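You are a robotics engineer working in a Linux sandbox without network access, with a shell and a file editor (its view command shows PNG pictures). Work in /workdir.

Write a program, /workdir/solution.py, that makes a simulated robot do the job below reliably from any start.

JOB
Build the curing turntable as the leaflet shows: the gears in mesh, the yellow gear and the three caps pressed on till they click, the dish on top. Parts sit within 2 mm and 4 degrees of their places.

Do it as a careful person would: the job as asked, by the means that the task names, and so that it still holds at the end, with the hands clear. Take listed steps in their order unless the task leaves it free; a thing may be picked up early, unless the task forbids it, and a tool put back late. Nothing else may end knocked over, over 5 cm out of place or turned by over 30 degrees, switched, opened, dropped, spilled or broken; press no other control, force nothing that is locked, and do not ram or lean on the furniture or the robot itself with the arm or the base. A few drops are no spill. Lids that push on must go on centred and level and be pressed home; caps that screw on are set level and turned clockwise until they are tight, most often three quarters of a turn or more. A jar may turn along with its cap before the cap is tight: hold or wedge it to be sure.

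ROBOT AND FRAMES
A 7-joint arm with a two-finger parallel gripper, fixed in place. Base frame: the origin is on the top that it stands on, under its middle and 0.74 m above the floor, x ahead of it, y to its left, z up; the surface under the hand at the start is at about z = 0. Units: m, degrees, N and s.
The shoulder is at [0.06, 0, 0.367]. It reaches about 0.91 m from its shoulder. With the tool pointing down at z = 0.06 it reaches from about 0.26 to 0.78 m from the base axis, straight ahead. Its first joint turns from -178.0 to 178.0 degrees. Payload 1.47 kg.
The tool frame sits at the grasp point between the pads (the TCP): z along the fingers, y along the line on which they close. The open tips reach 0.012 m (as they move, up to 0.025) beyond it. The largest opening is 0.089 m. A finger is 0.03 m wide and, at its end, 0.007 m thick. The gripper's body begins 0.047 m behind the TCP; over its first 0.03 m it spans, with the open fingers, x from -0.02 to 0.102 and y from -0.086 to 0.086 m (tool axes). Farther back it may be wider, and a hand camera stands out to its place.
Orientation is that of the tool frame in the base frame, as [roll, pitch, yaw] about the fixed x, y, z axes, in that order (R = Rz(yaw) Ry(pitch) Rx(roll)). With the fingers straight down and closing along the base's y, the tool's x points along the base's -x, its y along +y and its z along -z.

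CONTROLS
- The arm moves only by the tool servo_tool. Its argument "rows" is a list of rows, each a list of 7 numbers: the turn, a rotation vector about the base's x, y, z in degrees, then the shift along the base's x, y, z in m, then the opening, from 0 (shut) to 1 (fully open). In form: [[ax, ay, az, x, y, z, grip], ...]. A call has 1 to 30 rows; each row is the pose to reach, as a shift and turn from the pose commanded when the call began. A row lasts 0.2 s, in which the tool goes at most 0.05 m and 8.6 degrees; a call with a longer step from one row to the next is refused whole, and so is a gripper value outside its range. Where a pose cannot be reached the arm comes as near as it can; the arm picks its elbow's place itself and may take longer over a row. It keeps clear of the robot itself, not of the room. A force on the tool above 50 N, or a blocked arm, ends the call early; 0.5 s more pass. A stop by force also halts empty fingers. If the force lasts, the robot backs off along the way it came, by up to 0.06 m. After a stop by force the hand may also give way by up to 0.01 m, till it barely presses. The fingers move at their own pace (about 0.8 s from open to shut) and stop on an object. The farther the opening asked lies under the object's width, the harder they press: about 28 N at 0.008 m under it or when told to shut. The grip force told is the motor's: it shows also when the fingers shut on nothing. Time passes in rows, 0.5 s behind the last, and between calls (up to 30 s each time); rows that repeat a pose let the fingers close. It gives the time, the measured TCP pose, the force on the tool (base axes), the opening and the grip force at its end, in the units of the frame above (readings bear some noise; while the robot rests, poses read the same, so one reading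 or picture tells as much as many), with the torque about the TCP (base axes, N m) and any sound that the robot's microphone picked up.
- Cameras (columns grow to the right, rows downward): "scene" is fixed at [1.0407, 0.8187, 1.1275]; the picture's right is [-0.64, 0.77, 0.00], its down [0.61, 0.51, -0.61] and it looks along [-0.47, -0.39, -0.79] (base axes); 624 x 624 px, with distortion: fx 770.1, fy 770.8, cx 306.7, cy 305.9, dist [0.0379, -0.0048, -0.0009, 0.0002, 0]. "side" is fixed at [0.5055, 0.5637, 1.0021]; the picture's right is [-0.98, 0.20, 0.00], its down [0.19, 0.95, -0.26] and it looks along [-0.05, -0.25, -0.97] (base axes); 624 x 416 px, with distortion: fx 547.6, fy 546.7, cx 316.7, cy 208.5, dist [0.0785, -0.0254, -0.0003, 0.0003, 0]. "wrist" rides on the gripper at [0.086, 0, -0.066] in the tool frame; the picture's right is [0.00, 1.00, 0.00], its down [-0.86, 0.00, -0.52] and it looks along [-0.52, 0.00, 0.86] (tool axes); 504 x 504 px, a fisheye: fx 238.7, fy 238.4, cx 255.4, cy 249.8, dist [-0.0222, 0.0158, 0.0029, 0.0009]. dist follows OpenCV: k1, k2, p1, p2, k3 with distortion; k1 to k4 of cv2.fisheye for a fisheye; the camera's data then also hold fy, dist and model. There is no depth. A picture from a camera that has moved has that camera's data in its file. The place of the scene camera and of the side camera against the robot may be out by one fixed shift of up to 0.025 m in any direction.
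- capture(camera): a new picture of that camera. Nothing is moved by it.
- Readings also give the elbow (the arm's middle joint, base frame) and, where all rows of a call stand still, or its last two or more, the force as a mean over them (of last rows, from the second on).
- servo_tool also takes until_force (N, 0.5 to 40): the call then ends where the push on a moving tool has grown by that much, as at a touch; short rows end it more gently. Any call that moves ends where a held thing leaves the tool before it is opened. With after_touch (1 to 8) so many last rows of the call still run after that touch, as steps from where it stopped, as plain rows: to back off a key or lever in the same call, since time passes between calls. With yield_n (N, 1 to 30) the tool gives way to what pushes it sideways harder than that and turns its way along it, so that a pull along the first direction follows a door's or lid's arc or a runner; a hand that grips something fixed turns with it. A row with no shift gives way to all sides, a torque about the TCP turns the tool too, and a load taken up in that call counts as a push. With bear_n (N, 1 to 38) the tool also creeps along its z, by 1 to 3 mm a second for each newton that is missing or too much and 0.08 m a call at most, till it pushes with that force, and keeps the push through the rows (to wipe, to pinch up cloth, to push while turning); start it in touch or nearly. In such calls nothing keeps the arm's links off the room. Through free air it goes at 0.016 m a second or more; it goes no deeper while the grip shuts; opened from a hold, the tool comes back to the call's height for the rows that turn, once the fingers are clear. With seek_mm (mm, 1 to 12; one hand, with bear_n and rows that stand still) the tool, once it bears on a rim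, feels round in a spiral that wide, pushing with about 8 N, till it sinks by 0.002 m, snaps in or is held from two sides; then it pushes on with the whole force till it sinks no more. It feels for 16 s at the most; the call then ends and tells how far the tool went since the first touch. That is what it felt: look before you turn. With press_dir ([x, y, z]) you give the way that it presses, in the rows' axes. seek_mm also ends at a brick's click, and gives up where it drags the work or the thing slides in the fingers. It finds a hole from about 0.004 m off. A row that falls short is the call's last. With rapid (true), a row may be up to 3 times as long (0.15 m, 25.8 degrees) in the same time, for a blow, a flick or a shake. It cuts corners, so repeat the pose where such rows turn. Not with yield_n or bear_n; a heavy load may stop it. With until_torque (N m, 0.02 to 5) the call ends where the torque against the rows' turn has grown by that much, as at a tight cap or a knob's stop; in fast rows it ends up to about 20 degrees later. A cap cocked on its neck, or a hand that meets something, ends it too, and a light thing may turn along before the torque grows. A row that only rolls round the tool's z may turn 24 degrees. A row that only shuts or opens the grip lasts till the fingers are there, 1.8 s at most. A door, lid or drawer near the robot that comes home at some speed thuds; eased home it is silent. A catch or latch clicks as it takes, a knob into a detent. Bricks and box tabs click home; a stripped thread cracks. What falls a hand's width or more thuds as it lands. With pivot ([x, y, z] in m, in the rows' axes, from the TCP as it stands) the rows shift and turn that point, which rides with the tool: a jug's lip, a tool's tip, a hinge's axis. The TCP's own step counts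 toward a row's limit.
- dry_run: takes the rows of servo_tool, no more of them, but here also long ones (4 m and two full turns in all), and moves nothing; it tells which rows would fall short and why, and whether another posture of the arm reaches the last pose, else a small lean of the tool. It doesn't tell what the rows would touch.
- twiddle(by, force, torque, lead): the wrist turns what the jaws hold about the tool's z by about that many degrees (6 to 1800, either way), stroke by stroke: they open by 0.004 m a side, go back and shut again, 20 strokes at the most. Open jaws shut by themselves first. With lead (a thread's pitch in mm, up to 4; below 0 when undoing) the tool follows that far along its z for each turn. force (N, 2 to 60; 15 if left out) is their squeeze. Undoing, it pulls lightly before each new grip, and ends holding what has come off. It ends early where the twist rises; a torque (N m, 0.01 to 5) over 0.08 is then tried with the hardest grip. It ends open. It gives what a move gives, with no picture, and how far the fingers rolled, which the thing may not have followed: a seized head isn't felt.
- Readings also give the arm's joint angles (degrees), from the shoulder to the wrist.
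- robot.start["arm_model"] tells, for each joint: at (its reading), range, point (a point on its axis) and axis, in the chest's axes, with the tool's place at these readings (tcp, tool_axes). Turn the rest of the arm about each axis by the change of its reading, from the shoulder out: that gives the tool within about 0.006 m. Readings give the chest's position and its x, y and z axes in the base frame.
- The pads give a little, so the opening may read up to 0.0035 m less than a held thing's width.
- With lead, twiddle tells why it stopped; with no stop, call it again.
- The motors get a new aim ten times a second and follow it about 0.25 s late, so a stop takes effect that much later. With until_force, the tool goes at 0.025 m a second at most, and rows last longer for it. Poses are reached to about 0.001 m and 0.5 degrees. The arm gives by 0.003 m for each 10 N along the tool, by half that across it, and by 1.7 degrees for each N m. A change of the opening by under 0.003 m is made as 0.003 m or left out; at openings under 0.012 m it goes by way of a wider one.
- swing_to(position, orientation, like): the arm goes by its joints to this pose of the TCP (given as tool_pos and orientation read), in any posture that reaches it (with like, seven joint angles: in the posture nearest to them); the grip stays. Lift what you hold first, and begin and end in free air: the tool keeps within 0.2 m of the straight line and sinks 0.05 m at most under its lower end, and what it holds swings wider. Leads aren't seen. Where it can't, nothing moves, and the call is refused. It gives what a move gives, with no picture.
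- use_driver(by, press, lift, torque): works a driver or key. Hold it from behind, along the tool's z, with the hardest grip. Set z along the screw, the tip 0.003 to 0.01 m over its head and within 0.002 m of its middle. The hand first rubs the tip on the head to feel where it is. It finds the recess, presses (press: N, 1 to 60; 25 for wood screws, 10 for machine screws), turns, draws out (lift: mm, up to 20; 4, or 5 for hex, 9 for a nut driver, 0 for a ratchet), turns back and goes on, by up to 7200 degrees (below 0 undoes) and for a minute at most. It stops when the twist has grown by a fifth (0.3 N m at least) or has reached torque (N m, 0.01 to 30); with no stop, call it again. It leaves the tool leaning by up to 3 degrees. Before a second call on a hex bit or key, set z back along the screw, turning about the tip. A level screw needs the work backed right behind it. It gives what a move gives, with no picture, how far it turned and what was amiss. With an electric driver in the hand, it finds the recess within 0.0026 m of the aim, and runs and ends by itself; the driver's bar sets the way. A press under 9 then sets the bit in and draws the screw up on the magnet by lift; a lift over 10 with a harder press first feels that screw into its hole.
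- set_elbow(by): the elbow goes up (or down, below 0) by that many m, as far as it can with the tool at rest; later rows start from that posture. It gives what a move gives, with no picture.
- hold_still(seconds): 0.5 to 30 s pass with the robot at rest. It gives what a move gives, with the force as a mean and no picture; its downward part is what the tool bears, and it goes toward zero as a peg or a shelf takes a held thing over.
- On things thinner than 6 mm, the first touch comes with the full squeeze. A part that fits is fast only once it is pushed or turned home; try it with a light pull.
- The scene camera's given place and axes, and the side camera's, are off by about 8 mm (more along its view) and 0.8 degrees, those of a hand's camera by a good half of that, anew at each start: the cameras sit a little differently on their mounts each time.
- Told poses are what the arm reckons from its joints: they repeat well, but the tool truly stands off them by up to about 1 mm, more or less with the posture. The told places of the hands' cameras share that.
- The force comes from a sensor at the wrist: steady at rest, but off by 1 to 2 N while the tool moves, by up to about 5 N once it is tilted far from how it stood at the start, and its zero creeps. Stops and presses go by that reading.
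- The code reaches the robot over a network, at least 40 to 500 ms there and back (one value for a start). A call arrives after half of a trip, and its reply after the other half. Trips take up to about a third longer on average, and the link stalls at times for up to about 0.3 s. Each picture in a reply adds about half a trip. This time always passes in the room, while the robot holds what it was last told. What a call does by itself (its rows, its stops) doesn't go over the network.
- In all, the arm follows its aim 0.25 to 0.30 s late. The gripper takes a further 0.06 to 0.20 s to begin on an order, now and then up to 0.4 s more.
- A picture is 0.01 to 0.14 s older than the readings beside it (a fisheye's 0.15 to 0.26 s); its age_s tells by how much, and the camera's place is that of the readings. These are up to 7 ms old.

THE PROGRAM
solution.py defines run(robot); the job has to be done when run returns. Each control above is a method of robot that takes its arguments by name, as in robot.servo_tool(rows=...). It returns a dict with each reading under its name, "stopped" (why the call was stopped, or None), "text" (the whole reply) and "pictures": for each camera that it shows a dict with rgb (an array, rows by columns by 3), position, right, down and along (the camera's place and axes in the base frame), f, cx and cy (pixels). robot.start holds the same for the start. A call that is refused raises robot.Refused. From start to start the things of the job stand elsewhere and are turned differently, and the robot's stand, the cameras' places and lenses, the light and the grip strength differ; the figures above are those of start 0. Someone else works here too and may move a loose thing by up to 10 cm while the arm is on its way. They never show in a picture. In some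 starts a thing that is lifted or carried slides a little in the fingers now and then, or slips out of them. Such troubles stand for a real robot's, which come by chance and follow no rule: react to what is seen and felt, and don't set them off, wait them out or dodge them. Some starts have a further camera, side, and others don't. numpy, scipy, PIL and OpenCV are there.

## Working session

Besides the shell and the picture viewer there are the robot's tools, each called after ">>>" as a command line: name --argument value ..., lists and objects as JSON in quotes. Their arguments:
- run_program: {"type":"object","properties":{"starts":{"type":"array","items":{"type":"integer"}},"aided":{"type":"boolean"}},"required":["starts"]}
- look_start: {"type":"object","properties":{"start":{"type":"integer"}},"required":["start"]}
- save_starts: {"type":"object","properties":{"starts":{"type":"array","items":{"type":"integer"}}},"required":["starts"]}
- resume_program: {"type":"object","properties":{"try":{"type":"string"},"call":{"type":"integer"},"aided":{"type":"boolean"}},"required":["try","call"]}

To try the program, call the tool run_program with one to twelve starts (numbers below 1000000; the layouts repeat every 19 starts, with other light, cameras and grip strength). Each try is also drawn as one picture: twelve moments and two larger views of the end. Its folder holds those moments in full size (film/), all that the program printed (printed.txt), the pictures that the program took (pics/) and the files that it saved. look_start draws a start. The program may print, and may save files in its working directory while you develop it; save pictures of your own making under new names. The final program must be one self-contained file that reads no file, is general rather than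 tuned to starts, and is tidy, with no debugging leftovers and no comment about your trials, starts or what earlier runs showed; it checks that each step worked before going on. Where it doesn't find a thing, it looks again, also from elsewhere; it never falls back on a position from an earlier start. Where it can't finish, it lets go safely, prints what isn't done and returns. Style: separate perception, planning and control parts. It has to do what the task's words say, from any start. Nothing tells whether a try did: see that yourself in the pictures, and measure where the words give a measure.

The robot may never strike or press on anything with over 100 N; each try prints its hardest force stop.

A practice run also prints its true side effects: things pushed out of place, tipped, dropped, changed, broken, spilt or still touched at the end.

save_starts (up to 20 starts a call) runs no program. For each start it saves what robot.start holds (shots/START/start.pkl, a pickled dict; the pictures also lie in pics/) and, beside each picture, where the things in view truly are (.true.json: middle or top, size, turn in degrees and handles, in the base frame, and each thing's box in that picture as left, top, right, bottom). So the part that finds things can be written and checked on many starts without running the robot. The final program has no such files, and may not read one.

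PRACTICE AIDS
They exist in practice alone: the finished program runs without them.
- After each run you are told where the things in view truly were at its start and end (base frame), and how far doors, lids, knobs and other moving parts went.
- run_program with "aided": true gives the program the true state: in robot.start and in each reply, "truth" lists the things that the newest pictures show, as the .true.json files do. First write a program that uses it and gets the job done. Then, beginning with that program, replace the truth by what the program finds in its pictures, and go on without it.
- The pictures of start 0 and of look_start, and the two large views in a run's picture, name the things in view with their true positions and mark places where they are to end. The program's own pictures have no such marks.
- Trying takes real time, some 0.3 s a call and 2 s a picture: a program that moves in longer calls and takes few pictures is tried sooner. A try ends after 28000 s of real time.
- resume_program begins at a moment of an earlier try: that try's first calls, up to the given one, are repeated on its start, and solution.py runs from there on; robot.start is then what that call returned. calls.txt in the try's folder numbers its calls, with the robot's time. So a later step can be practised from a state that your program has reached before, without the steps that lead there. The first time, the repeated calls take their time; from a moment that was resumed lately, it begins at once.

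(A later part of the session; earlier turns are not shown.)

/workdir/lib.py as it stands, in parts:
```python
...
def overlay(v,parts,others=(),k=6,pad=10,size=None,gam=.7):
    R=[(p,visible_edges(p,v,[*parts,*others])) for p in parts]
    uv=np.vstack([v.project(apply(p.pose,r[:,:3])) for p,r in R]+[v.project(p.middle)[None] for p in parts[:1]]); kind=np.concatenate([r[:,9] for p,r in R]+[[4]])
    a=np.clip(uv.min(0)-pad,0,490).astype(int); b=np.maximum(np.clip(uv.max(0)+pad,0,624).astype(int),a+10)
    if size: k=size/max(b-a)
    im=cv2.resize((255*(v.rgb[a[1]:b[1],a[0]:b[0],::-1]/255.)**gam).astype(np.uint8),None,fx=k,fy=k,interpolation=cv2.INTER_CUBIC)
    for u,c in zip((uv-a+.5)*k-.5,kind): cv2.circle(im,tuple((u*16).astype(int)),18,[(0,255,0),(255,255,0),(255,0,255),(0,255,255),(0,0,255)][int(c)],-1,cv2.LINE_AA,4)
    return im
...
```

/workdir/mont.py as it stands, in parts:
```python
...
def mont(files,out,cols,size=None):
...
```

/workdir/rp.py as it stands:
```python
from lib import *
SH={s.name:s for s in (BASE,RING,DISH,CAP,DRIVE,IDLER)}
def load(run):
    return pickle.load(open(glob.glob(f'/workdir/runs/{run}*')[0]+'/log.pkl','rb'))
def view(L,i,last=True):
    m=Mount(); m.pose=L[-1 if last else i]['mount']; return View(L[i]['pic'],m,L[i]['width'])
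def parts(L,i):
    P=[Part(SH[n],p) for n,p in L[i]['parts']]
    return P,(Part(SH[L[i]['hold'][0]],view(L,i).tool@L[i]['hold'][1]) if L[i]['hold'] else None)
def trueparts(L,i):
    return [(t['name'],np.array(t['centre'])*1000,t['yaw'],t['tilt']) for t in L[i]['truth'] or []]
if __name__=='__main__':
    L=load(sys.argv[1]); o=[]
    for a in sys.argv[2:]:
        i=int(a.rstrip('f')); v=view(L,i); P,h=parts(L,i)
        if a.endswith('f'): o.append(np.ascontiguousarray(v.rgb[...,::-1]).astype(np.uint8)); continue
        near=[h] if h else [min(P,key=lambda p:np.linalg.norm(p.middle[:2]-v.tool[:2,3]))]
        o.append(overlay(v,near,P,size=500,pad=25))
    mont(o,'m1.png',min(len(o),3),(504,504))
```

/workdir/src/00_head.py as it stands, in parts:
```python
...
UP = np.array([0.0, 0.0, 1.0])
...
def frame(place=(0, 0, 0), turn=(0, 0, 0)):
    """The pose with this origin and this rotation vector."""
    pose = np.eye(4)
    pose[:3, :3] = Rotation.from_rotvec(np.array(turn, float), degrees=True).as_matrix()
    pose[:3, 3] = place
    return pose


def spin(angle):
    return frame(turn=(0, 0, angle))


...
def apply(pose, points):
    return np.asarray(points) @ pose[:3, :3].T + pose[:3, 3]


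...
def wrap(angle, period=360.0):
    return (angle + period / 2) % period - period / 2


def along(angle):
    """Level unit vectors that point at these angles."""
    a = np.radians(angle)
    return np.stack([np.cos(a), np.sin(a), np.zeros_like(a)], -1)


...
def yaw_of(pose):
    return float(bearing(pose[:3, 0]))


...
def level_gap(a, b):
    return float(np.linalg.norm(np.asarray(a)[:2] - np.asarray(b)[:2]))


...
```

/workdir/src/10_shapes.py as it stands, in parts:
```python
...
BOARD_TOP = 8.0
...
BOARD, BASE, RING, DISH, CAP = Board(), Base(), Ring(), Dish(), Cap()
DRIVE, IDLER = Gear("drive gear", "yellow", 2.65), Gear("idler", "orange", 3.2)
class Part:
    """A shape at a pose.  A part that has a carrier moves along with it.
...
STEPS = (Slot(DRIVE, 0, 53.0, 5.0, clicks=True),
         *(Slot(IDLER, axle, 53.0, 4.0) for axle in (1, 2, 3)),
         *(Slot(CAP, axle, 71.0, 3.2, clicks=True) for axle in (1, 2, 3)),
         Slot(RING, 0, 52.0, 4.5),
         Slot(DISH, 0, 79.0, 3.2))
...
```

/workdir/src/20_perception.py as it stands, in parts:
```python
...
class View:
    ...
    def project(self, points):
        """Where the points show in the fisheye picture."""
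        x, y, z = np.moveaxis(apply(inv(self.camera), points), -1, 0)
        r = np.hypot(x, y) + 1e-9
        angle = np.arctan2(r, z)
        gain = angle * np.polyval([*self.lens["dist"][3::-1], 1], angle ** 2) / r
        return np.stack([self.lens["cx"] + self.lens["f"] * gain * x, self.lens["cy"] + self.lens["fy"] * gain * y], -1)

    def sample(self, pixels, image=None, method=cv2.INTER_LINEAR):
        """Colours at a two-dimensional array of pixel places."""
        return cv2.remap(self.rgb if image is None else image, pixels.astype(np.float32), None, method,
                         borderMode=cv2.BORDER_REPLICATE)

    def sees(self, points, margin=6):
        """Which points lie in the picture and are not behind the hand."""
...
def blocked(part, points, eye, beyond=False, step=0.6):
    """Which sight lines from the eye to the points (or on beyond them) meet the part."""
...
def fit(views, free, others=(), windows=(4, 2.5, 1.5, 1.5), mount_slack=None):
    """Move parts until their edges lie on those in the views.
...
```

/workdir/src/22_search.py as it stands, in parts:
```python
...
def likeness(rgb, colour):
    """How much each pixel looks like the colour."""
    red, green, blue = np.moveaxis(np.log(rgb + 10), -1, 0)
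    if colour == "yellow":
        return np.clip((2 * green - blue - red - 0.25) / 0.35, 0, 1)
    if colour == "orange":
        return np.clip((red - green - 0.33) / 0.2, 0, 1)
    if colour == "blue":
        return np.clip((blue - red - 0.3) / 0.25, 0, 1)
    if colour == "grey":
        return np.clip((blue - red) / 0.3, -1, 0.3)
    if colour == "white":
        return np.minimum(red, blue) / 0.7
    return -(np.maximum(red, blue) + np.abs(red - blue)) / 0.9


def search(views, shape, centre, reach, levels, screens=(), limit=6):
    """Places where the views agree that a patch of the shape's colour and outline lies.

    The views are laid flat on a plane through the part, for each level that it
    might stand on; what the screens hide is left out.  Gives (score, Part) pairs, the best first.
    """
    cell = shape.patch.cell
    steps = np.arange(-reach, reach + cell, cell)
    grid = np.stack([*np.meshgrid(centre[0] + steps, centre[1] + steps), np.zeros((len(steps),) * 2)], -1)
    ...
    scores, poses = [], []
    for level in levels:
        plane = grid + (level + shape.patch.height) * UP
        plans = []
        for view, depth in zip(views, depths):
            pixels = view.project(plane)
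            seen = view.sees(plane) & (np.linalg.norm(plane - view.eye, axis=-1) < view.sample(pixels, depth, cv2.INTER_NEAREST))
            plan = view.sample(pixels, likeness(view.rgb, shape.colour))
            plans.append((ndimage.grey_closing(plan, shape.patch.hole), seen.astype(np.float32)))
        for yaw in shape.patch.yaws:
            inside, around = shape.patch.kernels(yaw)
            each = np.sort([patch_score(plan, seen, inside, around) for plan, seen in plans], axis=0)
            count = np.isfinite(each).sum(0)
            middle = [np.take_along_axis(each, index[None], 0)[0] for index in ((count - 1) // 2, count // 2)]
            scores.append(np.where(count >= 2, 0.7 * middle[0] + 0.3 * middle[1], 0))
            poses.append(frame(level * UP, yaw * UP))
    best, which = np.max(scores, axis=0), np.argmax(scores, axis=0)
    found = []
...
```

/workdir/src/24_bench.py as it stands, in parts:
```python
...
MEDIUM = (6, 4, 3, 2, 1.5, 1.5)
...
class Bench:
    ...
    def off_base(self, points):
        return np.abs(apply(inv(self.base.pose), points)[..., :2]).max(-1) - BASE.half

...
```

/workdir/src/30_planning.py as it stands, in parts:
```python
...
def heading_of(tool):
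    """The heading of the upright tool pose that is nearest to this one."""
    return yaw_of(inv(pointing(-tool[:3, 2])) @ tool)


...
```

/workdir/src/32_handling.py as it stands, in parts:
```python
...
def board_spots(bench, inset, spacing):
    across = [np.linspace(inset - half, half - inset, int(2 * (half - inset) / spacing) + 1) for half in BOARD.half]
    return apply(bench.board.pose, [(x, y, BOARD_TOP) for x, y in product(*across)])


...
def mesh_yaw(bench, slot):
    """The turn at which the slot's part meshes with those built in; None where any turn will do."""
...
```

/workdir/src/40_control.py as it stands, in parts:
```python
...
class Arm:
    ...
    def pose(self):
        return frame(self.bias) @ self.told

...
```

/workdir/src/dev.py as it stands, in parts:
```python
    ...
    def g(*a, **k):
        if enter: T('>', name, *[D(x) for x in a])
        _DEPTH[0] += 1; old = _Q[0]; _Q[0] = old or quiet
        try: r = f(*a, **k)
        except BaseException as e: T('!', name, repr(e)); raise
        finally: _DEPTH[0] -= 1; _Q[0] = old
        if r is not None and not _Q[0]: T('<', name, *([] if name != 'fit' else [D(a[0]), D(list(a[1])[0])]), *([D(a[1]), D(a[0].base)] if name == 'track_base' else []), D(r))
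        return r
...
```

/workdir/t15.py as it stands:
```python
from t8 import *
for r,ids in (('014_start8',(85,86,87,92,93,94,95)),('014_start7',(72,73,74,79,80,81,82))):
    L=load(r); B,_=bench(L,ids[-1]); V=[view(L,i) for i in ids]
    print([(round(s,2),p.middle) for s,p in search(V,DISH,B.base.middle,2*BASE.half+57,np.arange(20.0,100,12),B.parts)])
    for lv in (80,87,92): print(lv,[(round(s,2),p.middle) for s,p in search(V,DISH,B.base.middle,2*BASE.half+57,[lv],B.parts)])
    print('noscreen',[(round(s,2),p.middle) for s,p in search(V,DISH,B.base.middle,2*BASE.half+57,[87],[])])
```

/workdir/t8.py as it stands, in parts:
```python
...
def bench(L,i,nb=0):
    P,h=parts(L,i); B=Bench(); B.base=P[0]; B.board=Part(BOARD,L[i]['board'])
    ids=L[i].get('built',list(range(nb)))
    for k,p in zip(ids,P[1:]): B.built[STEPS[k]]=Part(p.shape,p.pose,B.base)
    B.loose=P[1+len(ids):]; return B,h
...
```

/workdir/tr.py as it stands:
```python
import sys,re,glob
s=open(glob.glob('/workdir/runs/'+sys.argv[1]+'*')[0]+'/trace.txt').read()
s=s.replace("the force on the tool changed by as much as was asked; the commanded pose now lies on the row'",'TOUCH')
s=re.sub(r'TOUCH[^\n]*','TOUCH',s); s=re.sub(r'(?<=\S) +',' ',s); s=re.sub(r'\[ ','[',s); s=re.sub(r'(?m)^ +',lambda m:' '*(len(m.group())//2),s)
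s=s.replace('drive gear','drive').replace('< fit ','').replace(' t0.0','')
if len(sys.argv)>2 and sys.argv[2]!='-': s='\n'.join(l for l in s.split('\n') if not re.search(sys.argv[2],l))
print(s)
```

View /workdir/m1.png

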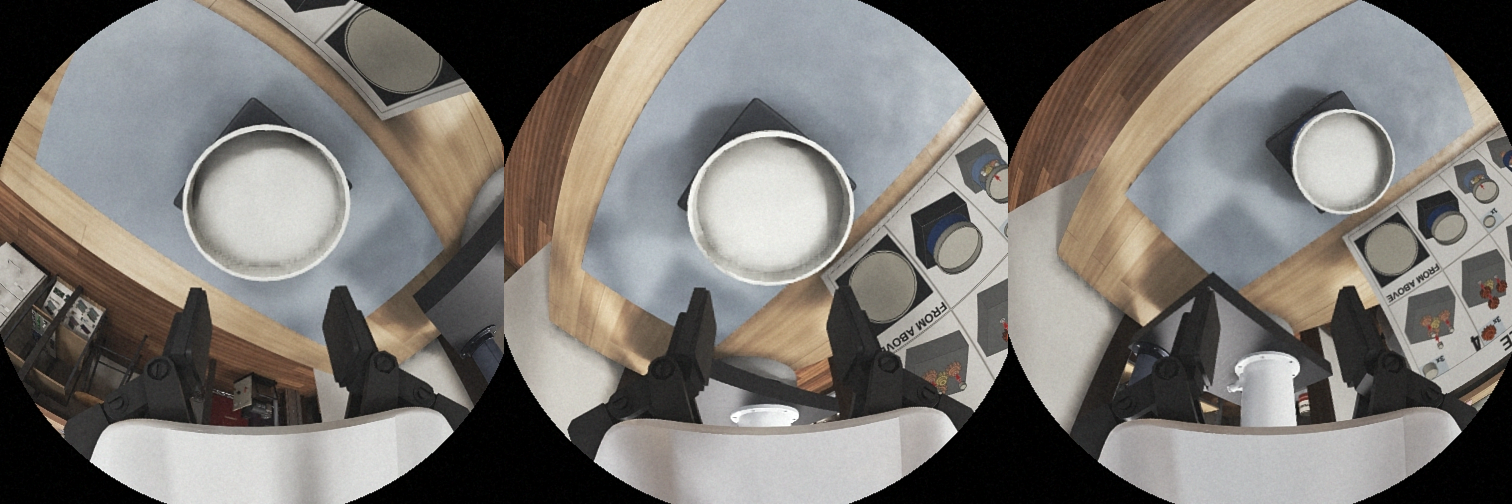

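```bash
cd /workdir; python - <<'E'
p='src/22_search.py'; s=open(p).read()
s=s.replace("""            plans.append((ndimage.grey_closing(plan, shape.patch.hole), seen.astype(np.float32)))
""","""            if FLOOR[0] and seen.any():
                plan = np.maximum(plan, np.median(plan[seen]))
            plans.append((ndimage.grey_closing(plan, shape.patch.hole), seen.astype(np.float32)))
""")
s=s.replace("def search(","FLOOR = [True]\n\n\ndef search(")
open(p,'w').write(s)
E
python t15.py; cat > t16.py <<'E'
from t8 import *
for r in sorted(glob.glob('runs/01[134]_*')):
    L=pickle.load(open(r+'/log.pkl','rb')); i=[i for i,e in enumerate(L) if len(e['parts'])>1][0]
    if len(L)<=i or (r[5:8]=='011' and r[-2:]!='t1'): continue
    B,_=bench(L,i); V=[view(L,j) for j in range(7,11)]
    big=[p for p in B.loose if p.shape in (RING,DISH)]
    out=r[9:]
    for fl in (False,True):
        FLOOR[0]=fl
        for sh,scr,n in ((DISH,[B.base]+big[:1],2),(CAP,[B.base]+big,5)):
            f=[(s,p) for s,p in search(V,sh,B.board.middle,480,[0.0,BOARD_TOP],scr,limit=10) if B.off_base(p.middle)>0 and (sh is DISH or level_gap(p.middle,big[1].middle)>60)]
            out+=' '+str(np.array([s for s,p in f[:n]]))
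        out+=' |'
    print(out)
E
python t16.py
```

```text
[(0.28, array([365.1 , 237.48, 103.5 ]))]
80 [(0.23, array([353.1 , 245.48,  91.5 ]))]
87 [(0.26, array([369.1 , 233.48,  98.5 ]))]
92 [(0.28, array([365.1 , 237.48, 103.5 ]))]
noscreen [(0.26, array([369.1 , 233.48,  98.5 ]))]
[(0.44, array([ 232.66, -431.85,  103.5 ]))]
80 [(0.31, array([ 244.66, -411.85,   91.5 ]))]
87 [(0.46, array([ 232.66, -427.85,   98.5 ]))]
92 [(0.44, array([ 232.66, -431.85,  103.5 ]))]
noscreen [(0.46, array([ 232.66, -427.85,   98.5 ]))]
start1 [0.56] [0.98 0.93 0.9  0.34 0.19] | [0.55] [0.98 0.93 0.9  0.29] |
start0 [0.75] [1.14 0.85 0.81 0.39 0.22] | [0.75] [1.08 0.85 0.81 0.33] |
start3 [0.59] [0.76 0.71 0.58 0.39] | [0.59 0.15] [0.76 0.72 0.58 0.32] |
start4 [0.72] [0.92 0.67 0.65 0.26] | [0.7] [0.94 0.67 0.65] |
start9 [0.58] [0.73 0.68 0.66] | [0.59] [0.73 0.68 0.66] |
start10 [0.56] [0.84 0.8  0.61 0.17] | [0.57] [0.8  0.79 0.62] |
start11 [0.5] [1.03 0.74 0.66 0.32] | [0.49] [1.03 0.74 0.66 0.28] |
start18 [0.57] [0.73 0.7  0.68] | [0.59] [0.73 0.7  0.68] |
start2 [0.36 0.2 ] [0.62 0.48 0.41 0.41 0.16] | [0.38 0.16] [0.61 0.48 0.41 0.36] |
start5 [0.74] [0.89 0.82 0.23 0.18] | [0.64] [0.87 0.82 0.17] |
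start6 [0.47] [0.48 0.47 0.41 0.28 0.26] | [0.48] [0.48 0.45 0.43 0.21] |
start7 [0.59 0.25] [0.82 0.74 0.65 0.37] | [0.6  0.17] [0.82 0.74 0.65 0.27] |
start8 [0.51] [0.76 0.61 0.56] | [0.52] [0.79 0.62 0.56] |
```

```bash
cd /workdir; cat > t17.py <<'E'
from t8 import *
o=[]
for r in sorted(glob.glob('runs/01[34]_*')):
    L=pickle.load(open(r+'/log.pkl','rb')); i=[i for i,e in enumerate(L) if len(e['parts'])>1][0]
    B,_=bench(L,i); V=[view(L,j) for j in range(7,11)]
    T={}
    for e in L[:12]:
        for t in e['truth'] or []: T[(t['name'],tuple(t['centre']))]=t
    def col(pts):
        c=[np.log(v.sample(v.project(pts[None]))[0][v.sees(pts)]+10) for v in V]; return np.median(np.vstack(c),0)
    def f(c): return f"[{c[0]:.2f} {c[2]-c[0]:+.2f} {c[1]-(c[0]+c[2])/2:+.2f}]"
    dish=[np.array(k[1])*1000 for k in T if 'dish' in k[0]][0]
    ring=along(np.arange(0.,360,20))
    bp=board_spots(B,15,30)
    out=r[9:]+' dish'+f(col(dish+30*ring))+' board'+f(col(bp))+' body'+f(np.median([np.median(np.log(v.rgb[450:490,200:300]+10),(0,1)) for v in V],0))
    for k in T:
        if 'cap' in k[0]: c=np.array(k[1])*1000; 
        else: continue
        try: out+=' cap'+f(col(c+[0,0,3]+2*ring))+'/'+f(col(c*[1,1,0]+[0,0,c[2]-5.5]+16*ring))
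        except Exception: pass
    print(out[:215])
    if r[9:] in('start2','start6','start5'): o+=[np.ascontiguousarray(V[k].rgb[...,::-1]).astype(np.uint8) for k in (1,3)]
mont(o,'m1.png',3,(504,504))
E
python t17.py 2>/dev/null
```

```text
start0 dish[5.33 -0.01 +0.01] board[4.67 +0.12 +0.01] body[5.12 +0.02 +0.01] cap[5.32 -0.00 +0.01]/[4.66 +0.12 +0.02] cap[5.34 +0.00 +0.01]/[4.69 +0.13 +0.02] cap[5.35 -0.01 +0.01]/[4.79 -0.36 +0.03]
start3 dish[5.40 -0.01 +0.02] board[4.82 +0.13 +0.00] body[5.28 +0.00 +0.01] cap[5.46 -0.00 +0.02]/[5.02 -0.24 -0.00] cap[5.54 +0.00 +0.01]/[4.95 +0.14 +0.02] cap[5.57 +0.00 +0.00]/[5.01 +0.15 +0.00]
start4 dish[5.24 -0.01 +0.02] board[4.77 +0.10 +0.01] body[5.11 +0.01 +0.01] cap[5.33 +0.01 +0.01]/[4.80 +0.09 +0.02] cap[5.34 +0.01 +0.01]/[4.87 -0.01 +0.05] cap[5.35 -0.00 +0.01]/[5.00 -0.39 +0.05]
start9 dish[5.28 -0.07 +0.01] board[4.70 +0.00 -0.01] body[5.29 -0.07 -0.00] cap[5.27 -0.03 +0.00]/[4.68 +0.02 -0.00] cap[5.29 -0.04 +0.00]/[4.70 -0.01 -0.01] cap[5.20 -0.05 +0.00]/[4.89 -0.41 +0.02]
start10 dish[5.40 -0.02 +0.01] board[4.88 +0.10 +0.00] body[5.30 +0.01 -0.00] cap[5.44 -0.00 +0.01]/[4.69 +0.10 +0.00] cap[5.44 -0.00 +0.01]/[4.92 +0.10 +0.01] cap[5.33 -0.02 +0.01]/[5.03 -0.37 +0.03]
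start11 dish[5.31 +0.05 +0.02] board[4.79 +0.15 +0.01] body[5.18 +0.06 +0.01] cap[5.42 +0.06 +0.02]/[4.85 +0.16 +0.02] cap[5.38 +0.06 +0.02]/[4.77 +0.09 +0.03] cap[5.40 +0.06 +0.01]/[4.97 -0.33 +0.02]
start18 dish[5.31 -0.05 +0.01] board[4.70 +0.06 -0.01] body[5.01 -0.05 +0.00] cap[5.43 -0.03 -0.01]/[4.79 +0.07 +0.01] cap[5.42 -0.02 +0.00]/[4.82 +0.07 +0.01] cap[5.44 -0.04 +0.00]/[4.84 +0.08 +0.01]
start2 dish[5.44 -0.02 +0.01] board[5.05 +0.03 +0.01] body[5.31 -0.03 +0.00] cap[5.48 -0.01 +0.01]/[4.88 +0.04 +0.02] cap[5.48 -0.01 +0.01]/[5.07 +0.04 +0.01] cap[5.45 -0.00 +0.02]/[5.11 +0.03 +0.01]
start5 dish[5.30 -0.02 +0.01] board[4.66 +0.16 -0.01] body[5.19 +0.00 -0.00] cap[5.29 -0.01 +0.01]/[4.50 +0.14 -0.01] cap[5.36 -0.03 +0.01]/[4.74 +0.02 +0.03] cap[5.33 -0.03 +0.01]/[4.95 -0.32 +0.02]
start6 dish[5.42 -0.02 +0.00] board[4.98 +0.05 -0.01] body[5.28 -0.05 -0.01] cap[5.45 -0.01 +0.00]/[5.03 +0.04 -0.01] cap[5.44 -0.01 +0.00]/[5.03 +0.04 -0.01] cap[5.42 -0.02 +0.00]/[5.14 -0.42 +0.02]
start7 dish[5.23 -0.02 +0.01] board[4.67 +0.10 +0.01] body[5.13 +0.00 +0.00] cap[5.31 -0.01 +0.01]/[4.68 +0.10 +0.01] cap[5.29 -0.00 +0.01]/[4.58 +0.09 +0.00] cap[5.29 +0.00 +0.01]/[4.77 +0.11 +0.01]
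start8 dish[5.39 -0.02 +0.01] board[4.96 +0.10 -0.00] body[5.23 -0.02 +0.00] cap[5.45 -0.01 +0.01]/[4.95 +0.08 -0.00] cap[5.45 -0.01 +0.00]/[4.99 +0.09 +0.00] cap[5.40 -0.01 +0.01]/[5.10 -0.37 +0.04]
```

View /workdir/m1.png

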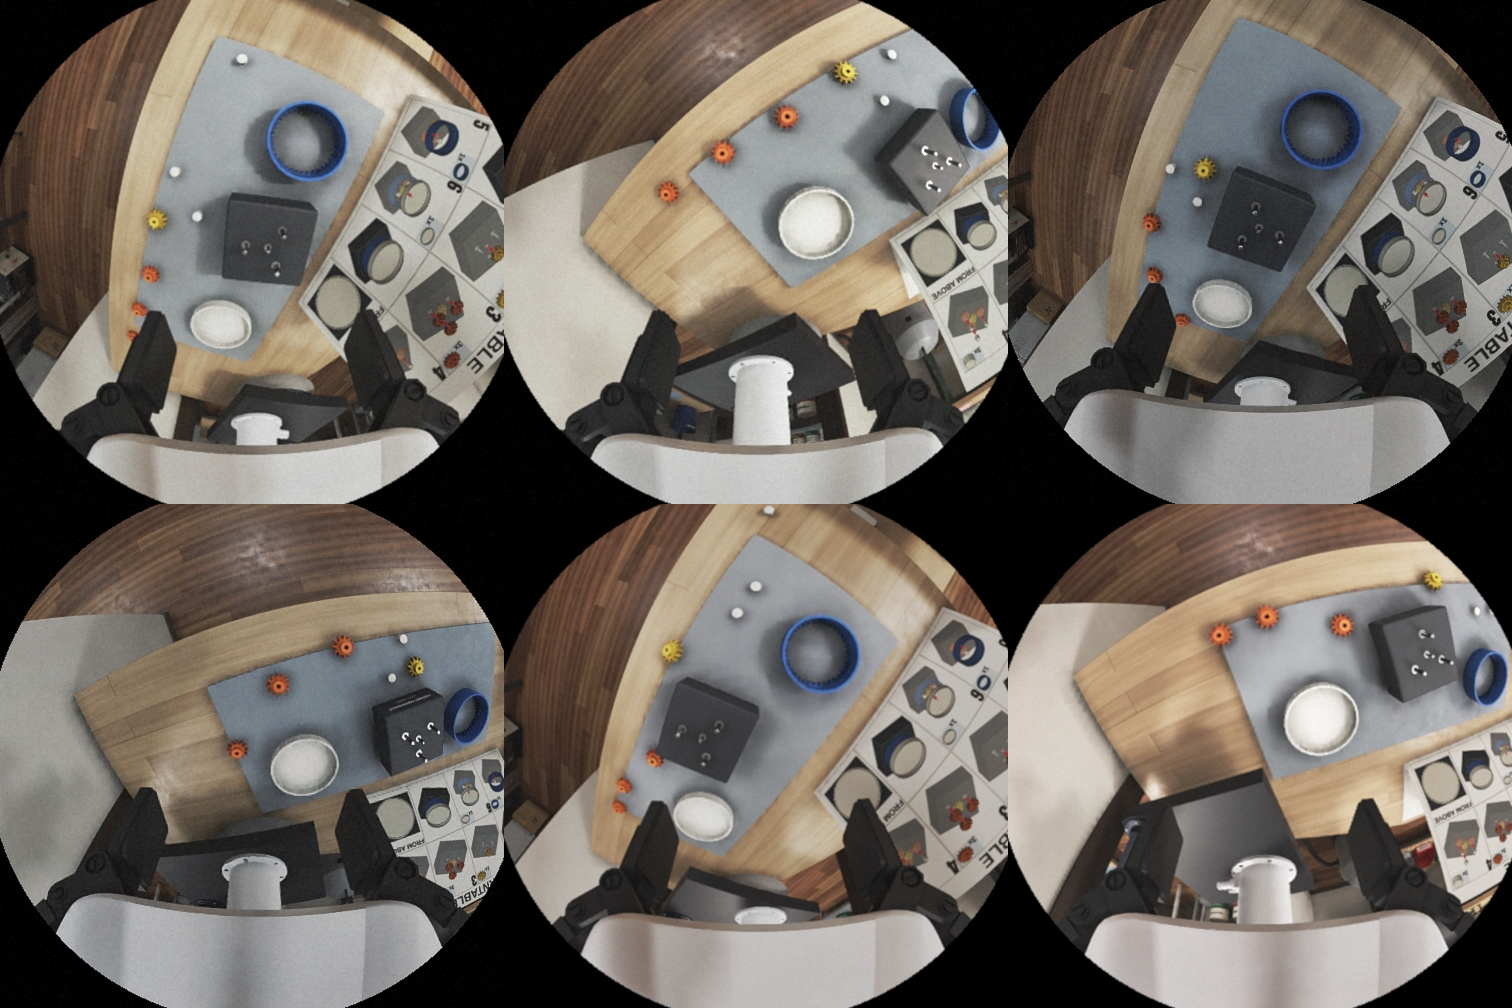

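```bash
cd /workdir; python - <<'E'
p='src/22_search.py'; s=open(p).read()
s=s.replace("""        return np.minimum(red, blue) / 0.7
""","""        return -np.log(300 * np.exp(-np.minimum(red, blue)) - 1) / 1.4      # the camera squeezes the highlights
""")
open(p,'w').write(s)
E
python t15.py | grep -v '^[89n]'; python t16.py
```

```text
[(0.39, array([369.1 , 233.48, 103.5 ]))]
[(0.53, array([ 232.66, -431.85,  103.5 ]))]
start1 [0.48] [0.94 0.93 0.91 0.26] | [0.47] [0.94 0.93 0.91 0.23] |
start0 [0.74] [1.11 0.91 0.88 0.34] | [0.74] [1.07 0.91 0.88 0.28] |
start3 [0.69] [1.22 1.13 0.88 0.38] | [0.69] [1.22 1.13 0.89 0.32] |
start4 [0.67] [0.96 0.75 0.72 0.16] | [0.65] [0.97 0.76 0.72] |
start9 [0.58] [0.7  0.66 0.63] | [0.58] [0.7  0.66 0.63] |
start10 [0.68] [1.02 0.86 0.84] | [0.68] [1.03 0.84 0.82] |
start11 [0.55] [1.15 0.85 0.83 0.3 ] | [0.54] [1.15 0.85 0.83 0.25] |
start18 [0.58] [0.91 0.89 0.88] | [0.58] [0.91 0.89 0.88] |
start2 [0.5  0.23] [0.9  0.76 0.65 0.39] | [0.51 0.17] [0.91 0.77 0.65 0.35] |
start5 [0.71] [0.89 0.88 0.16] | [0.64] [0.89 0.86] |
start6 [0.61] [0.7  0.68 0.55 0.25 0.17] | [0.61 0.15] [0.7  0.68 0.54 0.21] |
start7 [0.56 0.22] [0.85 0.79 0.71 0.31] | [0.56 0.15] [0.86 0.79 0.71 0.23] |
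start8 [0.62] [0.92 0.91 0.79] | [0.62] [0.93 0.92 0.79] |
```

```bash
cd /workdir; python tr.py 014_start11 'best_fit|> carry|> measure|< measure|> hover|< hover' > x.txt; n=$(grep -n "stops short" x.txt | head -1 | cut -d: -f1); awk -v n=$n 'NR<n && /> take/ {s=NR} END{print s}' x.txt > s.txt; sed -n "$(cat s.txt),$((n+2))p" x.txt | sed 's/stopped in row.*/TOUCH/; s/ T \[[^]]*\]//' | cut -c1-140 | head -95
```

```text
  > take idler[396.5 -246.7 9. ] y0.0
   > inspect idler[396.5 -246.7 9. ] y0.0
     (v23, v24) idler[393.9 -248.7 17. ] y-16.5 0.79
    < examine 1.02
   < plan_grasp ([393.9 -248.7 44. ] h-91 l0, hold[-0. -0. 35.99] ax[0. -0. -1.] )
   #113 230.3 [394.5 -248.8 68.6] F [-0.1 -0.2 0.4] w27.6
   (v25) idler[393.9 -248.1 17. ] y-16.7 0.76
   #115 233.9 [394. -248.2 44. ] F [-0.2 0. 0.4] w27.6
   #116 235.8 [394. -248.2 44.2] F [-0.2 0.1 0.7] w15.6
   (v26) idler[393.8 -247.8 17. ] y-15.5 0.68
 > insert idler@2
   < plan_fitting [280.3 -431.5 97.3] h-24 l0
    #118 244.0 [280.4 -431.4 135.8] F [-0.1 0.2 0.2] w15.6
    #119 245.1 [280.5 -431.4 135.8] F [-0.1 0.1 0.3] w15.6
    < find_in_hand (0.53, idler[279.9 -430.9 108.8] y63.7 t0.6)
    (v27) base[253.3 -415.9 46.5] y120.0 0.73
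   < track_base (v27) base[253.3 -415.9 46.5] y120.0 True
   < plan_fitting [279.6 -431.1 97.2] h-37 l1
  #121 247.9 [279.1 -431. 136. ] F [-0.1 0. 0.4] w15.6
   #122 249.2 [279.4 -430.8 135.9] F [-0.2 0.1 0.2] w15.6
   #123 253.2 [279.4 -430.7 119.3] F [-0.4 0.4 0.1] w15.6 TOUCH
   #124 254.5 [279.5 -431. 119.7] F [-0.4 0.2 0.6] w15.6
   #125 256.0 [279.3 -430.6 118.2] F [-0.5 0.2 0.5] w15.6
   #126 259.1 [279.2 -430.8 106.8] F [-0.4 0.1 0.8] w15.6 TOUCH
   #127 260.4 [279.2 -430.8 106.8] F [-0.1 -0. 0.7] w15.6
   #128 261.9 [279.2 -430.8 106.8] F [-0.5 0.7 3. ] w15.6
   #129 263.4 [279.3 -430.9 106.7] F [-1. 1.6 5.3] w15.6
   #130 265.1 [279.2 -430.8 106.8] F [-0.2 0.1 1.1] w15.6
  < lower 9.47
   < plan_fitting [279.6 -431.1 97.2] h-37 l1
    #131 267.1 [279.1 -431.1 136. ] F [-0.3 -0.1 0.3] w15.6
    < find_in_hand (0.65, idler[278.8 -430.9 108.6] y53.3 t0.4)
    (v28) base[253.3 -416.1 46.5] y120.3 0.68
   < track_base (v28) base[253.3 -416.1 46.5] y120.3 True
   < plan_fitting [279.6 -431.1 97.1] h-40 l1
  #133 269.7 [279.2 -431.1 135.9] F [-0.3 0. 0.3] w15.6
   #134 271.0 [279.2 -431.2 135.9] F [-0.2 0.1 0.1] w15.6
   #135 275.0 [279.5 -431.2 119.6] F [-0.2 0.3 0.3] w15.6 TOUCH
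   #136 276.4 [279.4 -431.1 119.5] F [-0.2 0.2 0.1] w15.6
   #137 277.9 [279.3 -430.9 117.3] F [-0.2 0.2 0.3] w15.6
   #138 281.0 [279.2 -431.1 106.7] F [-0.2 0.1 0.6] w15.6 TOUCH
   #139 282.4 [279.2 -431.1 106.7] F [-0.3 0.1 0.4] w15.6
   #140 283.9 [279.2 -431.1 106.6] F [-0.7 0.9 2.7] w15.6
   #141 285.4 [279.2 -431.1 106.6] F [-1.2 1.8 5. ] w15.6
   #142 287.0 [279.2 -431.1 106.6] F [-0.7 0.9 3. ] w15.6
   #143 288.4 [279.2 -431.1 106.6] F [-0.3 -0. 0.6] w15.6
  < lower 9.44
   < plan_fitting [279.6 -431.1 97.1] h-40 l1
    #144 290.5 [280. -430.8 135.3] F [-0.1 -0.1 0.2] w15.6
    < find_in_hand (0.64, idler[279.7 -430.5 108.2] y64.7 t0.1)
    (v29) base[253.2 -415.9 46.5] y120.4 0.75
   < track_base (v29) base[253.2 -415.9 46.5] y120.4 True
   < plan_fitting [279.6 -430.8 97.3] h-29 l1
  #146 293.5 [281.3 -431.2 135.4] F [-0.2 0. 0.3] w15.6
   #147 294.8 [281.2 -431.2 135.4] F [-0.3 0. 0.4] w15.6
   #148 298.7 [280.1 -431.6 120.1] F [-0.7 0.3 0.6] w15.6 TOUCH
   #149 300.1 [280.6 -431.3 120.4] F [-1.3 0.2 1. ] w15.6
   #150 301.6 [280.6 -431.3 120.4] F [-1.7 0.8 2.9] w15.6
   #151 303.1 [280.3 -431.3 120. ] F [-2.3 1.5 4.7] w15.6
   #152 304.5 [280.2 -431.2 120. ] F [-1.1 0.2 1.3] w15.6
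  < lower 22.70
   < plan_fitting [279.6 -430.8 97.3] h-29 l1
    #153 307.0 [279.9 -430.7 135.8] F [0. 0.1 0.4] w15.6
    < find_in_hand (0.60, idler[279.7 -430.7 108.6] y76.1 t0.4)
    (v30) base[253.5 -416.3 46.5] y120.2 0.70
   < track_base (v30) base[253.5 -416.3 46.5] y120.2 True
   < plan_fitting [279.7 -431.3 97.2] h-30 l1
  #155 309.6 [278.5 -431.4 135.8] F [0.2 0. 0.2] w15.6
   #156 310.9 [278.7 -431.1 135.7] F [-0.2 0.1 0.3] w15.6
   #157 316.6 [278.9 -430.9 106.5] F [0. 0. 0.5] w15.6 TOUCH
   #158 318.1 [279. -430.9 106.5] F [-0.2 0.1 0.4] w15.6
   #159 319.6 [279.1 -431.1 106.5] F [-0.4 0.5 2.8] w15.6
   #160 321.1 [279.1 -431. 106.5] F [-0.2 0.1 4.4] w15.6
   #161 322.5 [278.9 -430.7 106.5] F [0.5 -1. 2.7] w15.6
   #162 324.0 [279. -430.7 106.5] F [0.6 -1.2 1.2] w15.6
  < lower 9.25
   < plan_fitting [279.7 -431.3 97.2] h-30 l1
    #163 326.7 [279.4 -431.4 135.9] F [-0.2 0. 0.3] w15.6
    < find_in_hand (0.59, idler[279.1 -431.5 108.6] y74.3 t0.1)
    (v31) base[253.4 -416.3 46.5] y119.9 0.74
   < track_base (v31) base[253.4 -416.3 46.5] y119.9 True
   < plan_fitting [279.6 -431.3 97.2] h-30 l1
  #165 329.5 [279.5 -432.5 135.7] F [-0.1 -0.1 0.3] w15.6
   #166 330.7 [279.1 -432.1 135.8] F [-0.2 -0. 0.4] w15.6
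   #167 334.5 [278.9 -431.8 120.1] F [-0.1 0.5 0.6] w15.6 TOUCH
   #168 335.9 [278.9 -431.9 120.2] F [-0.2 0.4 0.6] w15.6
   #169 337.3 [279. -431.7 120. ] F [-0.5 1.4 2.8] w15.6
   #170 338.8 [279.1 -431.6 119.5] F [-0.8 2.6 4.9] w15.6
   #171 340.3 [279.2 -431.6 119.5] F [-1. 2.3 2.1] w15.6
   #172 341.8 [279. -431.6 120.6] F [-0.2 0.2 0.4] w15.6
  < lower 22.29
   < plan_fitting [279.6 -431.3 97.2] h-30 l1
    #173 344.5 [279. -431.5 136. ] F [-0.2 0.2 0.3] w15.6
    < find_in_hand (0.56, idler[279.2 -431.2 108.5] y74.9 t0.4)
    (v32) base[253.7 -416.2 46.5] y120.0 0.76
```

```bash
cd /workdir; cat > t18.py <<'E'
from t8 import *
L=load('014_start11'); o=[]
for i in (26,27,28,29,30,32):
    B,h=bench(L,i); v=view(L,i); hn=Part(IDLER,v.tool@L[i+1]['hold'][1]) if L[i+1]['hold'] else h
    print(i,'tool h',round(heading_of(v.tool),1),'hold yaw',round(yaw_of(h.pose),1),'->',round(yaw_of(hn.pose),1),'drive',round(yaw_of(B.built[STEPS[0]].pose),1),'mesh',round(mesh_yaw(B,STEPS[2])%30,1),[(n[:6],y) for n,c,y,t in trueparts(L,i) if 'gear' in n and np.hypot(*(c[:2]-v.tool[:2,3]))<70])
    sc=[]
    for ph in range(0,30,3):
        p=Part(IDLER,h.pose@spin(ph),pivot=v.tool@frame(18*UP)); s=fit([v],{p:[0.1,0.4,2,0.5,1,3]},B.parts,MEDIUM); sc.append(f"{(yaw_of(p.pose))%30:.0f}:{s:.2f}")
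    print('   ',*sc)
    o.append(overlay(v,[hn,*B.built.values()] if i>26 else [hn],B.parts,size=500,pad=12))
mont(o,'m1.png',3,(504,504))
E
python t18.py
```

```text
26 tool h -91.6 hold yaw -16.6 -> -15.5 drive 173.1 mesh 22.4 [('orange', 13.0), ('orange', -53.0)]
    14:0.69 15:0.69 15:0.67 15:0.66 27:0.57 0:0.55 1:0.54 13:0.68 14:0.70 14:0.70
27 tool h -23.7 hold yaw 52.4 -> 63.7 drive 173.1 mesh 22.4 [('orange', -38.0), ('orange', 81.0), ('yellow', 174.0)]
    21:0.52 22:0.50 23:0.52 29:0.50 4:0.53 9:0.53 14:0.52 19:0.52 20:0.52 20:0.53
28 tool h -37.0 hold yaw 50.4 -> 53.3 drive 174.6 mesh 20.4 [('orange', -38.0), ('orange', 68.0), ('yellow', 174.0)]
    23:0.65 24:0.64 29:0.62 6:0.64 7:0.63 7:0.65 8:0.67 9:0.67 9:0.65 14:0.62
29 tool h -40.2 hold yaw 50.1 -> 64.7 drive 175.4 mesh 20.2 [('orange', -38.0), ('orange', 65.0), ('yellow', 174.0)]
    18:0.66 22:0.65 2:0.61 5:0.65 5:0.67 5:0.67 6:0.68 6:0.68 11:0.65 18:0.67
30 tool h -28.7 hold yaw 76.2 -> 76.1 drive 179.6 mesh 16.1 [('orange', -38.0), ('orange', 76.0), ('yellow', 174.0)]
    16:0.60 16:0.58 17:0.58 28:0.58 29:0.59 29:0.55 4:0.51 14:0.58 14:0.56 15:0.55
32 tool h -29.9 hold yaw 74.9 -> 74.9 drive 180.0 mesh 14.9 [('orange', -38.0), ('orange', 75.0), ('yellow', 174.0)]
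    15:0.58 16:0.56 16:0.53 16:0.54 30:0.57 0:0.59 1:0.57 8:0.50 13:0.56 14:0.57
```

View /workdir/m1.png

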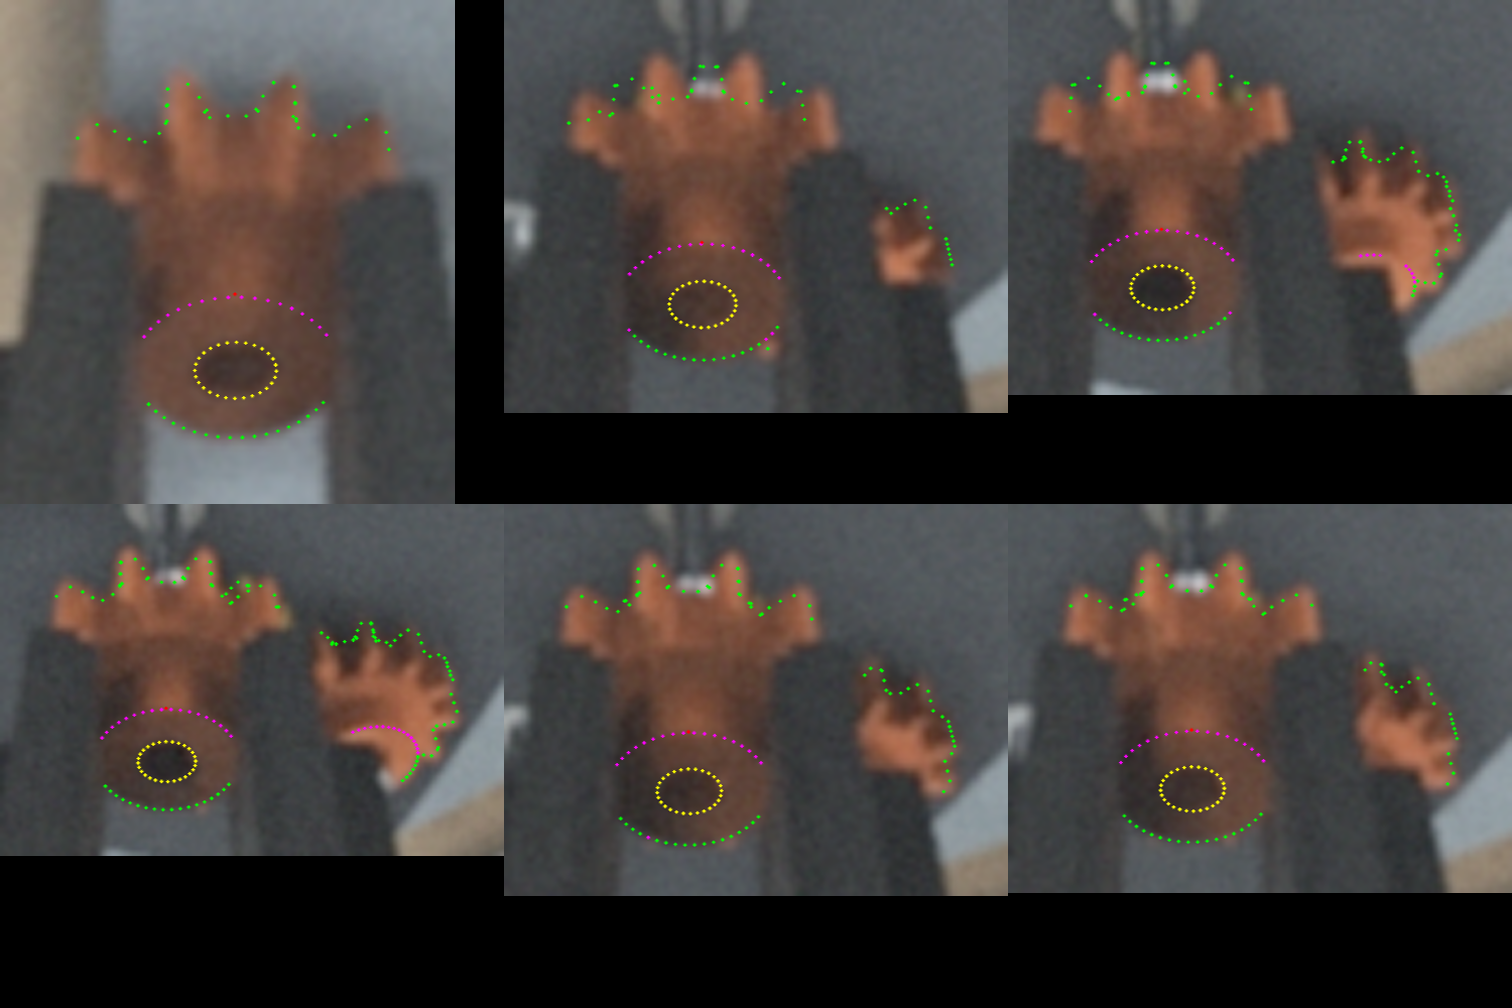

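```bash
cd /workdir; cat > t19.py <<'E'
from t8 import *
def tooth_turn(views, part, others):
    shape=part.shape; pitch=360/shape.teeth
    radii=np.interp([0.45,0.8],[0,1],[shape.stations[0],shape.stations[-1]] if shape is not RING else shape.stations[::-1])
    points=apply(part.pose,np.vstack([r*along(np.arange(0,360,pitch/8))+shape.face/2*UP for r in radii]))
    turns=np.arange(8)/8
    wave=0j; ideal=0.0
    for view in views:
        p=points[view.sees(points)]
        for other in others:
            if other is not part and len(p): p=p[~blocked(other,p,view.eye,beyond=other.shape is shape,step=1.2)]
        if not len(p): continue
        cov=np.array([blocked(Part(shape,part.pose@spin(t*pitch)),p,view.eye,beyond=True) for t in turns],float)
        w=np.exp(2j*np.pi*turns)@cov/4
        c=view.sample(view.project(p)[None],likeness(view.rgb,shape.colour))[0]
        a=np.abs(w)
        if a.sum()>0: wave+=w@(c-np.average(c,weights=a)); ideal+=(a**2).sum()/2
    return np.angle(wave)/(2*np.pi)*pitch, abs(wave)/(ideal+1e-9), ideal
if __name__=='__main__':
  R={}
  for r in sorted(glob.glob('runs/01[34]_*')):
    L=pickle.load(open(r+'/log.pkl','rb'))
    for i,e in enumerate(L[:-1]):
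        if len(e['parts'])<2 or e['pic']['position'][2]>0.26: continue
        B,h=bench(L,i); v=view(L,i); TP=trueparts(L,i+1)+trueparts(L,i)
        TP=trueparts(L,i)
        if level_gap(v.tool[:3,3],B.base.middle)>70 or len(B.built)>8: continue
        for p in [h,*B.built.values()]:
            if p is None or not p.shape.teeth: continue
            t=[y for n,c,y,t in TP if p.shape.name.split()[0] in n and np.linalg.norm(c-p.middle)<8]
            if not t: continue
            d,q,n=tooth_turn([v],p,[*B.parts]+([h] if h else []))
            pitch=360/p.shape.teeth
            R.setdefault((p.shape.name,'hand' if p is h else 'under '+h.shape.name if h else 'built'),[]).append((wrap(yaw_of(p.pose)+d-t[0],pitch),wrap(yaw_of(p.pose)-t[0],pitch),q,n))
  for k,a in sorted(R.items()):
    a=np.array(a); g=(a[:,3]*a[:,2]>1.0)
    print(k,len(a),'q',np.percentile(a[:,2],[5,50]),'n',np.percentile(a[:,3],[5,50]),'good',g.sum(),'err',g.any() and np.percentile(a[g,0],[0,5,50,95,100]),'old',np.percentile(a[:,1],[0,5,50,95,100]))
E
python t19.py | tr -s ' '
```

```text
('drive gear', 'built') 144 q [0. 0.16] n [ 4.29 25.04] good 93 err [-5.69 -2.54 -0.29 2.16 4.13] old [-3.5 -1.79 -0.24 0.86 2.15]
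('drive gear', 'hand') 12 q [0.65 0.82] n [4.33 4.77] good 12 err [-1.26 -1.13 -0.38 0.62 1.08] old [-0.79 -0.71 -0.06 0.79 1.45]
('drive gear', 'under cap') 38 q [0. 0.19] n [0.57 6.32] good 21 err [-5.5 -4.15 -1.46 2.65 3.71] old [-2.69 -1.25 -0.16 1.09 1.76]
('drive gear', 'under dish') 14 q [0. 0.] n [0. 0.] good 0 err False old [-1.3 -0.93 -0.12 0.91 1.01]
('drive gear', 'under idler') 43 q [0. 0.12] n [0.04 1.92] good 21 err [-1.29 -1.09 -0.27 0.89 0.91] old [-4.11 -0.92 -0.08 5.18 6.95]
('drive gear', 'under ring') 12 q [0.03 0.09] n [1.56 3.23] good 1 err [-7.73 -7.73 -7.73 -7.73 -7.73] old [-2.48 -1.95 -0.02 1.58 2.65]
('idler', 'built') 345 q [0. 0.35] n [ 3.79 19.23] good 257 err [-4.3 -1.86 -0.03 2.63 4.78] old [-3.97 -3.87 0.08 2.46 3.91]
('idler', 'hand') 43 q [0.74 0.92] n [4.2 4.44] good 43 err [-1.72 -1.12 -0.1 0.95 1.74] old [-14.86 -0.99 -0.05 0.83 12.42]
('idler', 'under cap') 114 q [0.14 0.49] n [ 0.32 10.58] good 93 err [-5.01 -1.96 0. 1.79 3.37] old [-1.97 -1.12 -0.04 0.65 1.99]
('idler', 'under dish') 42 q [0. 0.] n [0. 0.] good 0 err False old [-3.31 -1.7 0.39 3.45 5.15]
('idler', 'under idler') 43 q [0.13 0.54] n [0.93 5.91] good 33 err [-3.98 -2.2 -0.18 1.34 1.95] old [-3.03 -1.77 -0.07 0.67 3.66]
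('idler', 'under ring') 36 q [0.13 0.37] n [3.62 5.37] good 30 err [-5.46 -4.51 0.16 4.45 4.67] old [-4.14 -1.48 -0.06 2.54 5.33]
('ring', 'built') 39 q [0. 0.] n [ 0. 71.3] good 3 err [0.07 0.11 0.51 0.71 0.74] old [-0.55 -0.55 -0.15 0.57 0.94]
('ring', 'hand') 12 q [0. 0.] n [0. 0.] good 0 err False old [-0.54 -0.45 -0.09 0.52 0.73]
('ring', 'under dish') 14 q [0. 0.] n [0. 0.14] good 0 err False old [-0.61 -0.57 -0.05 0.39 0.61]
```

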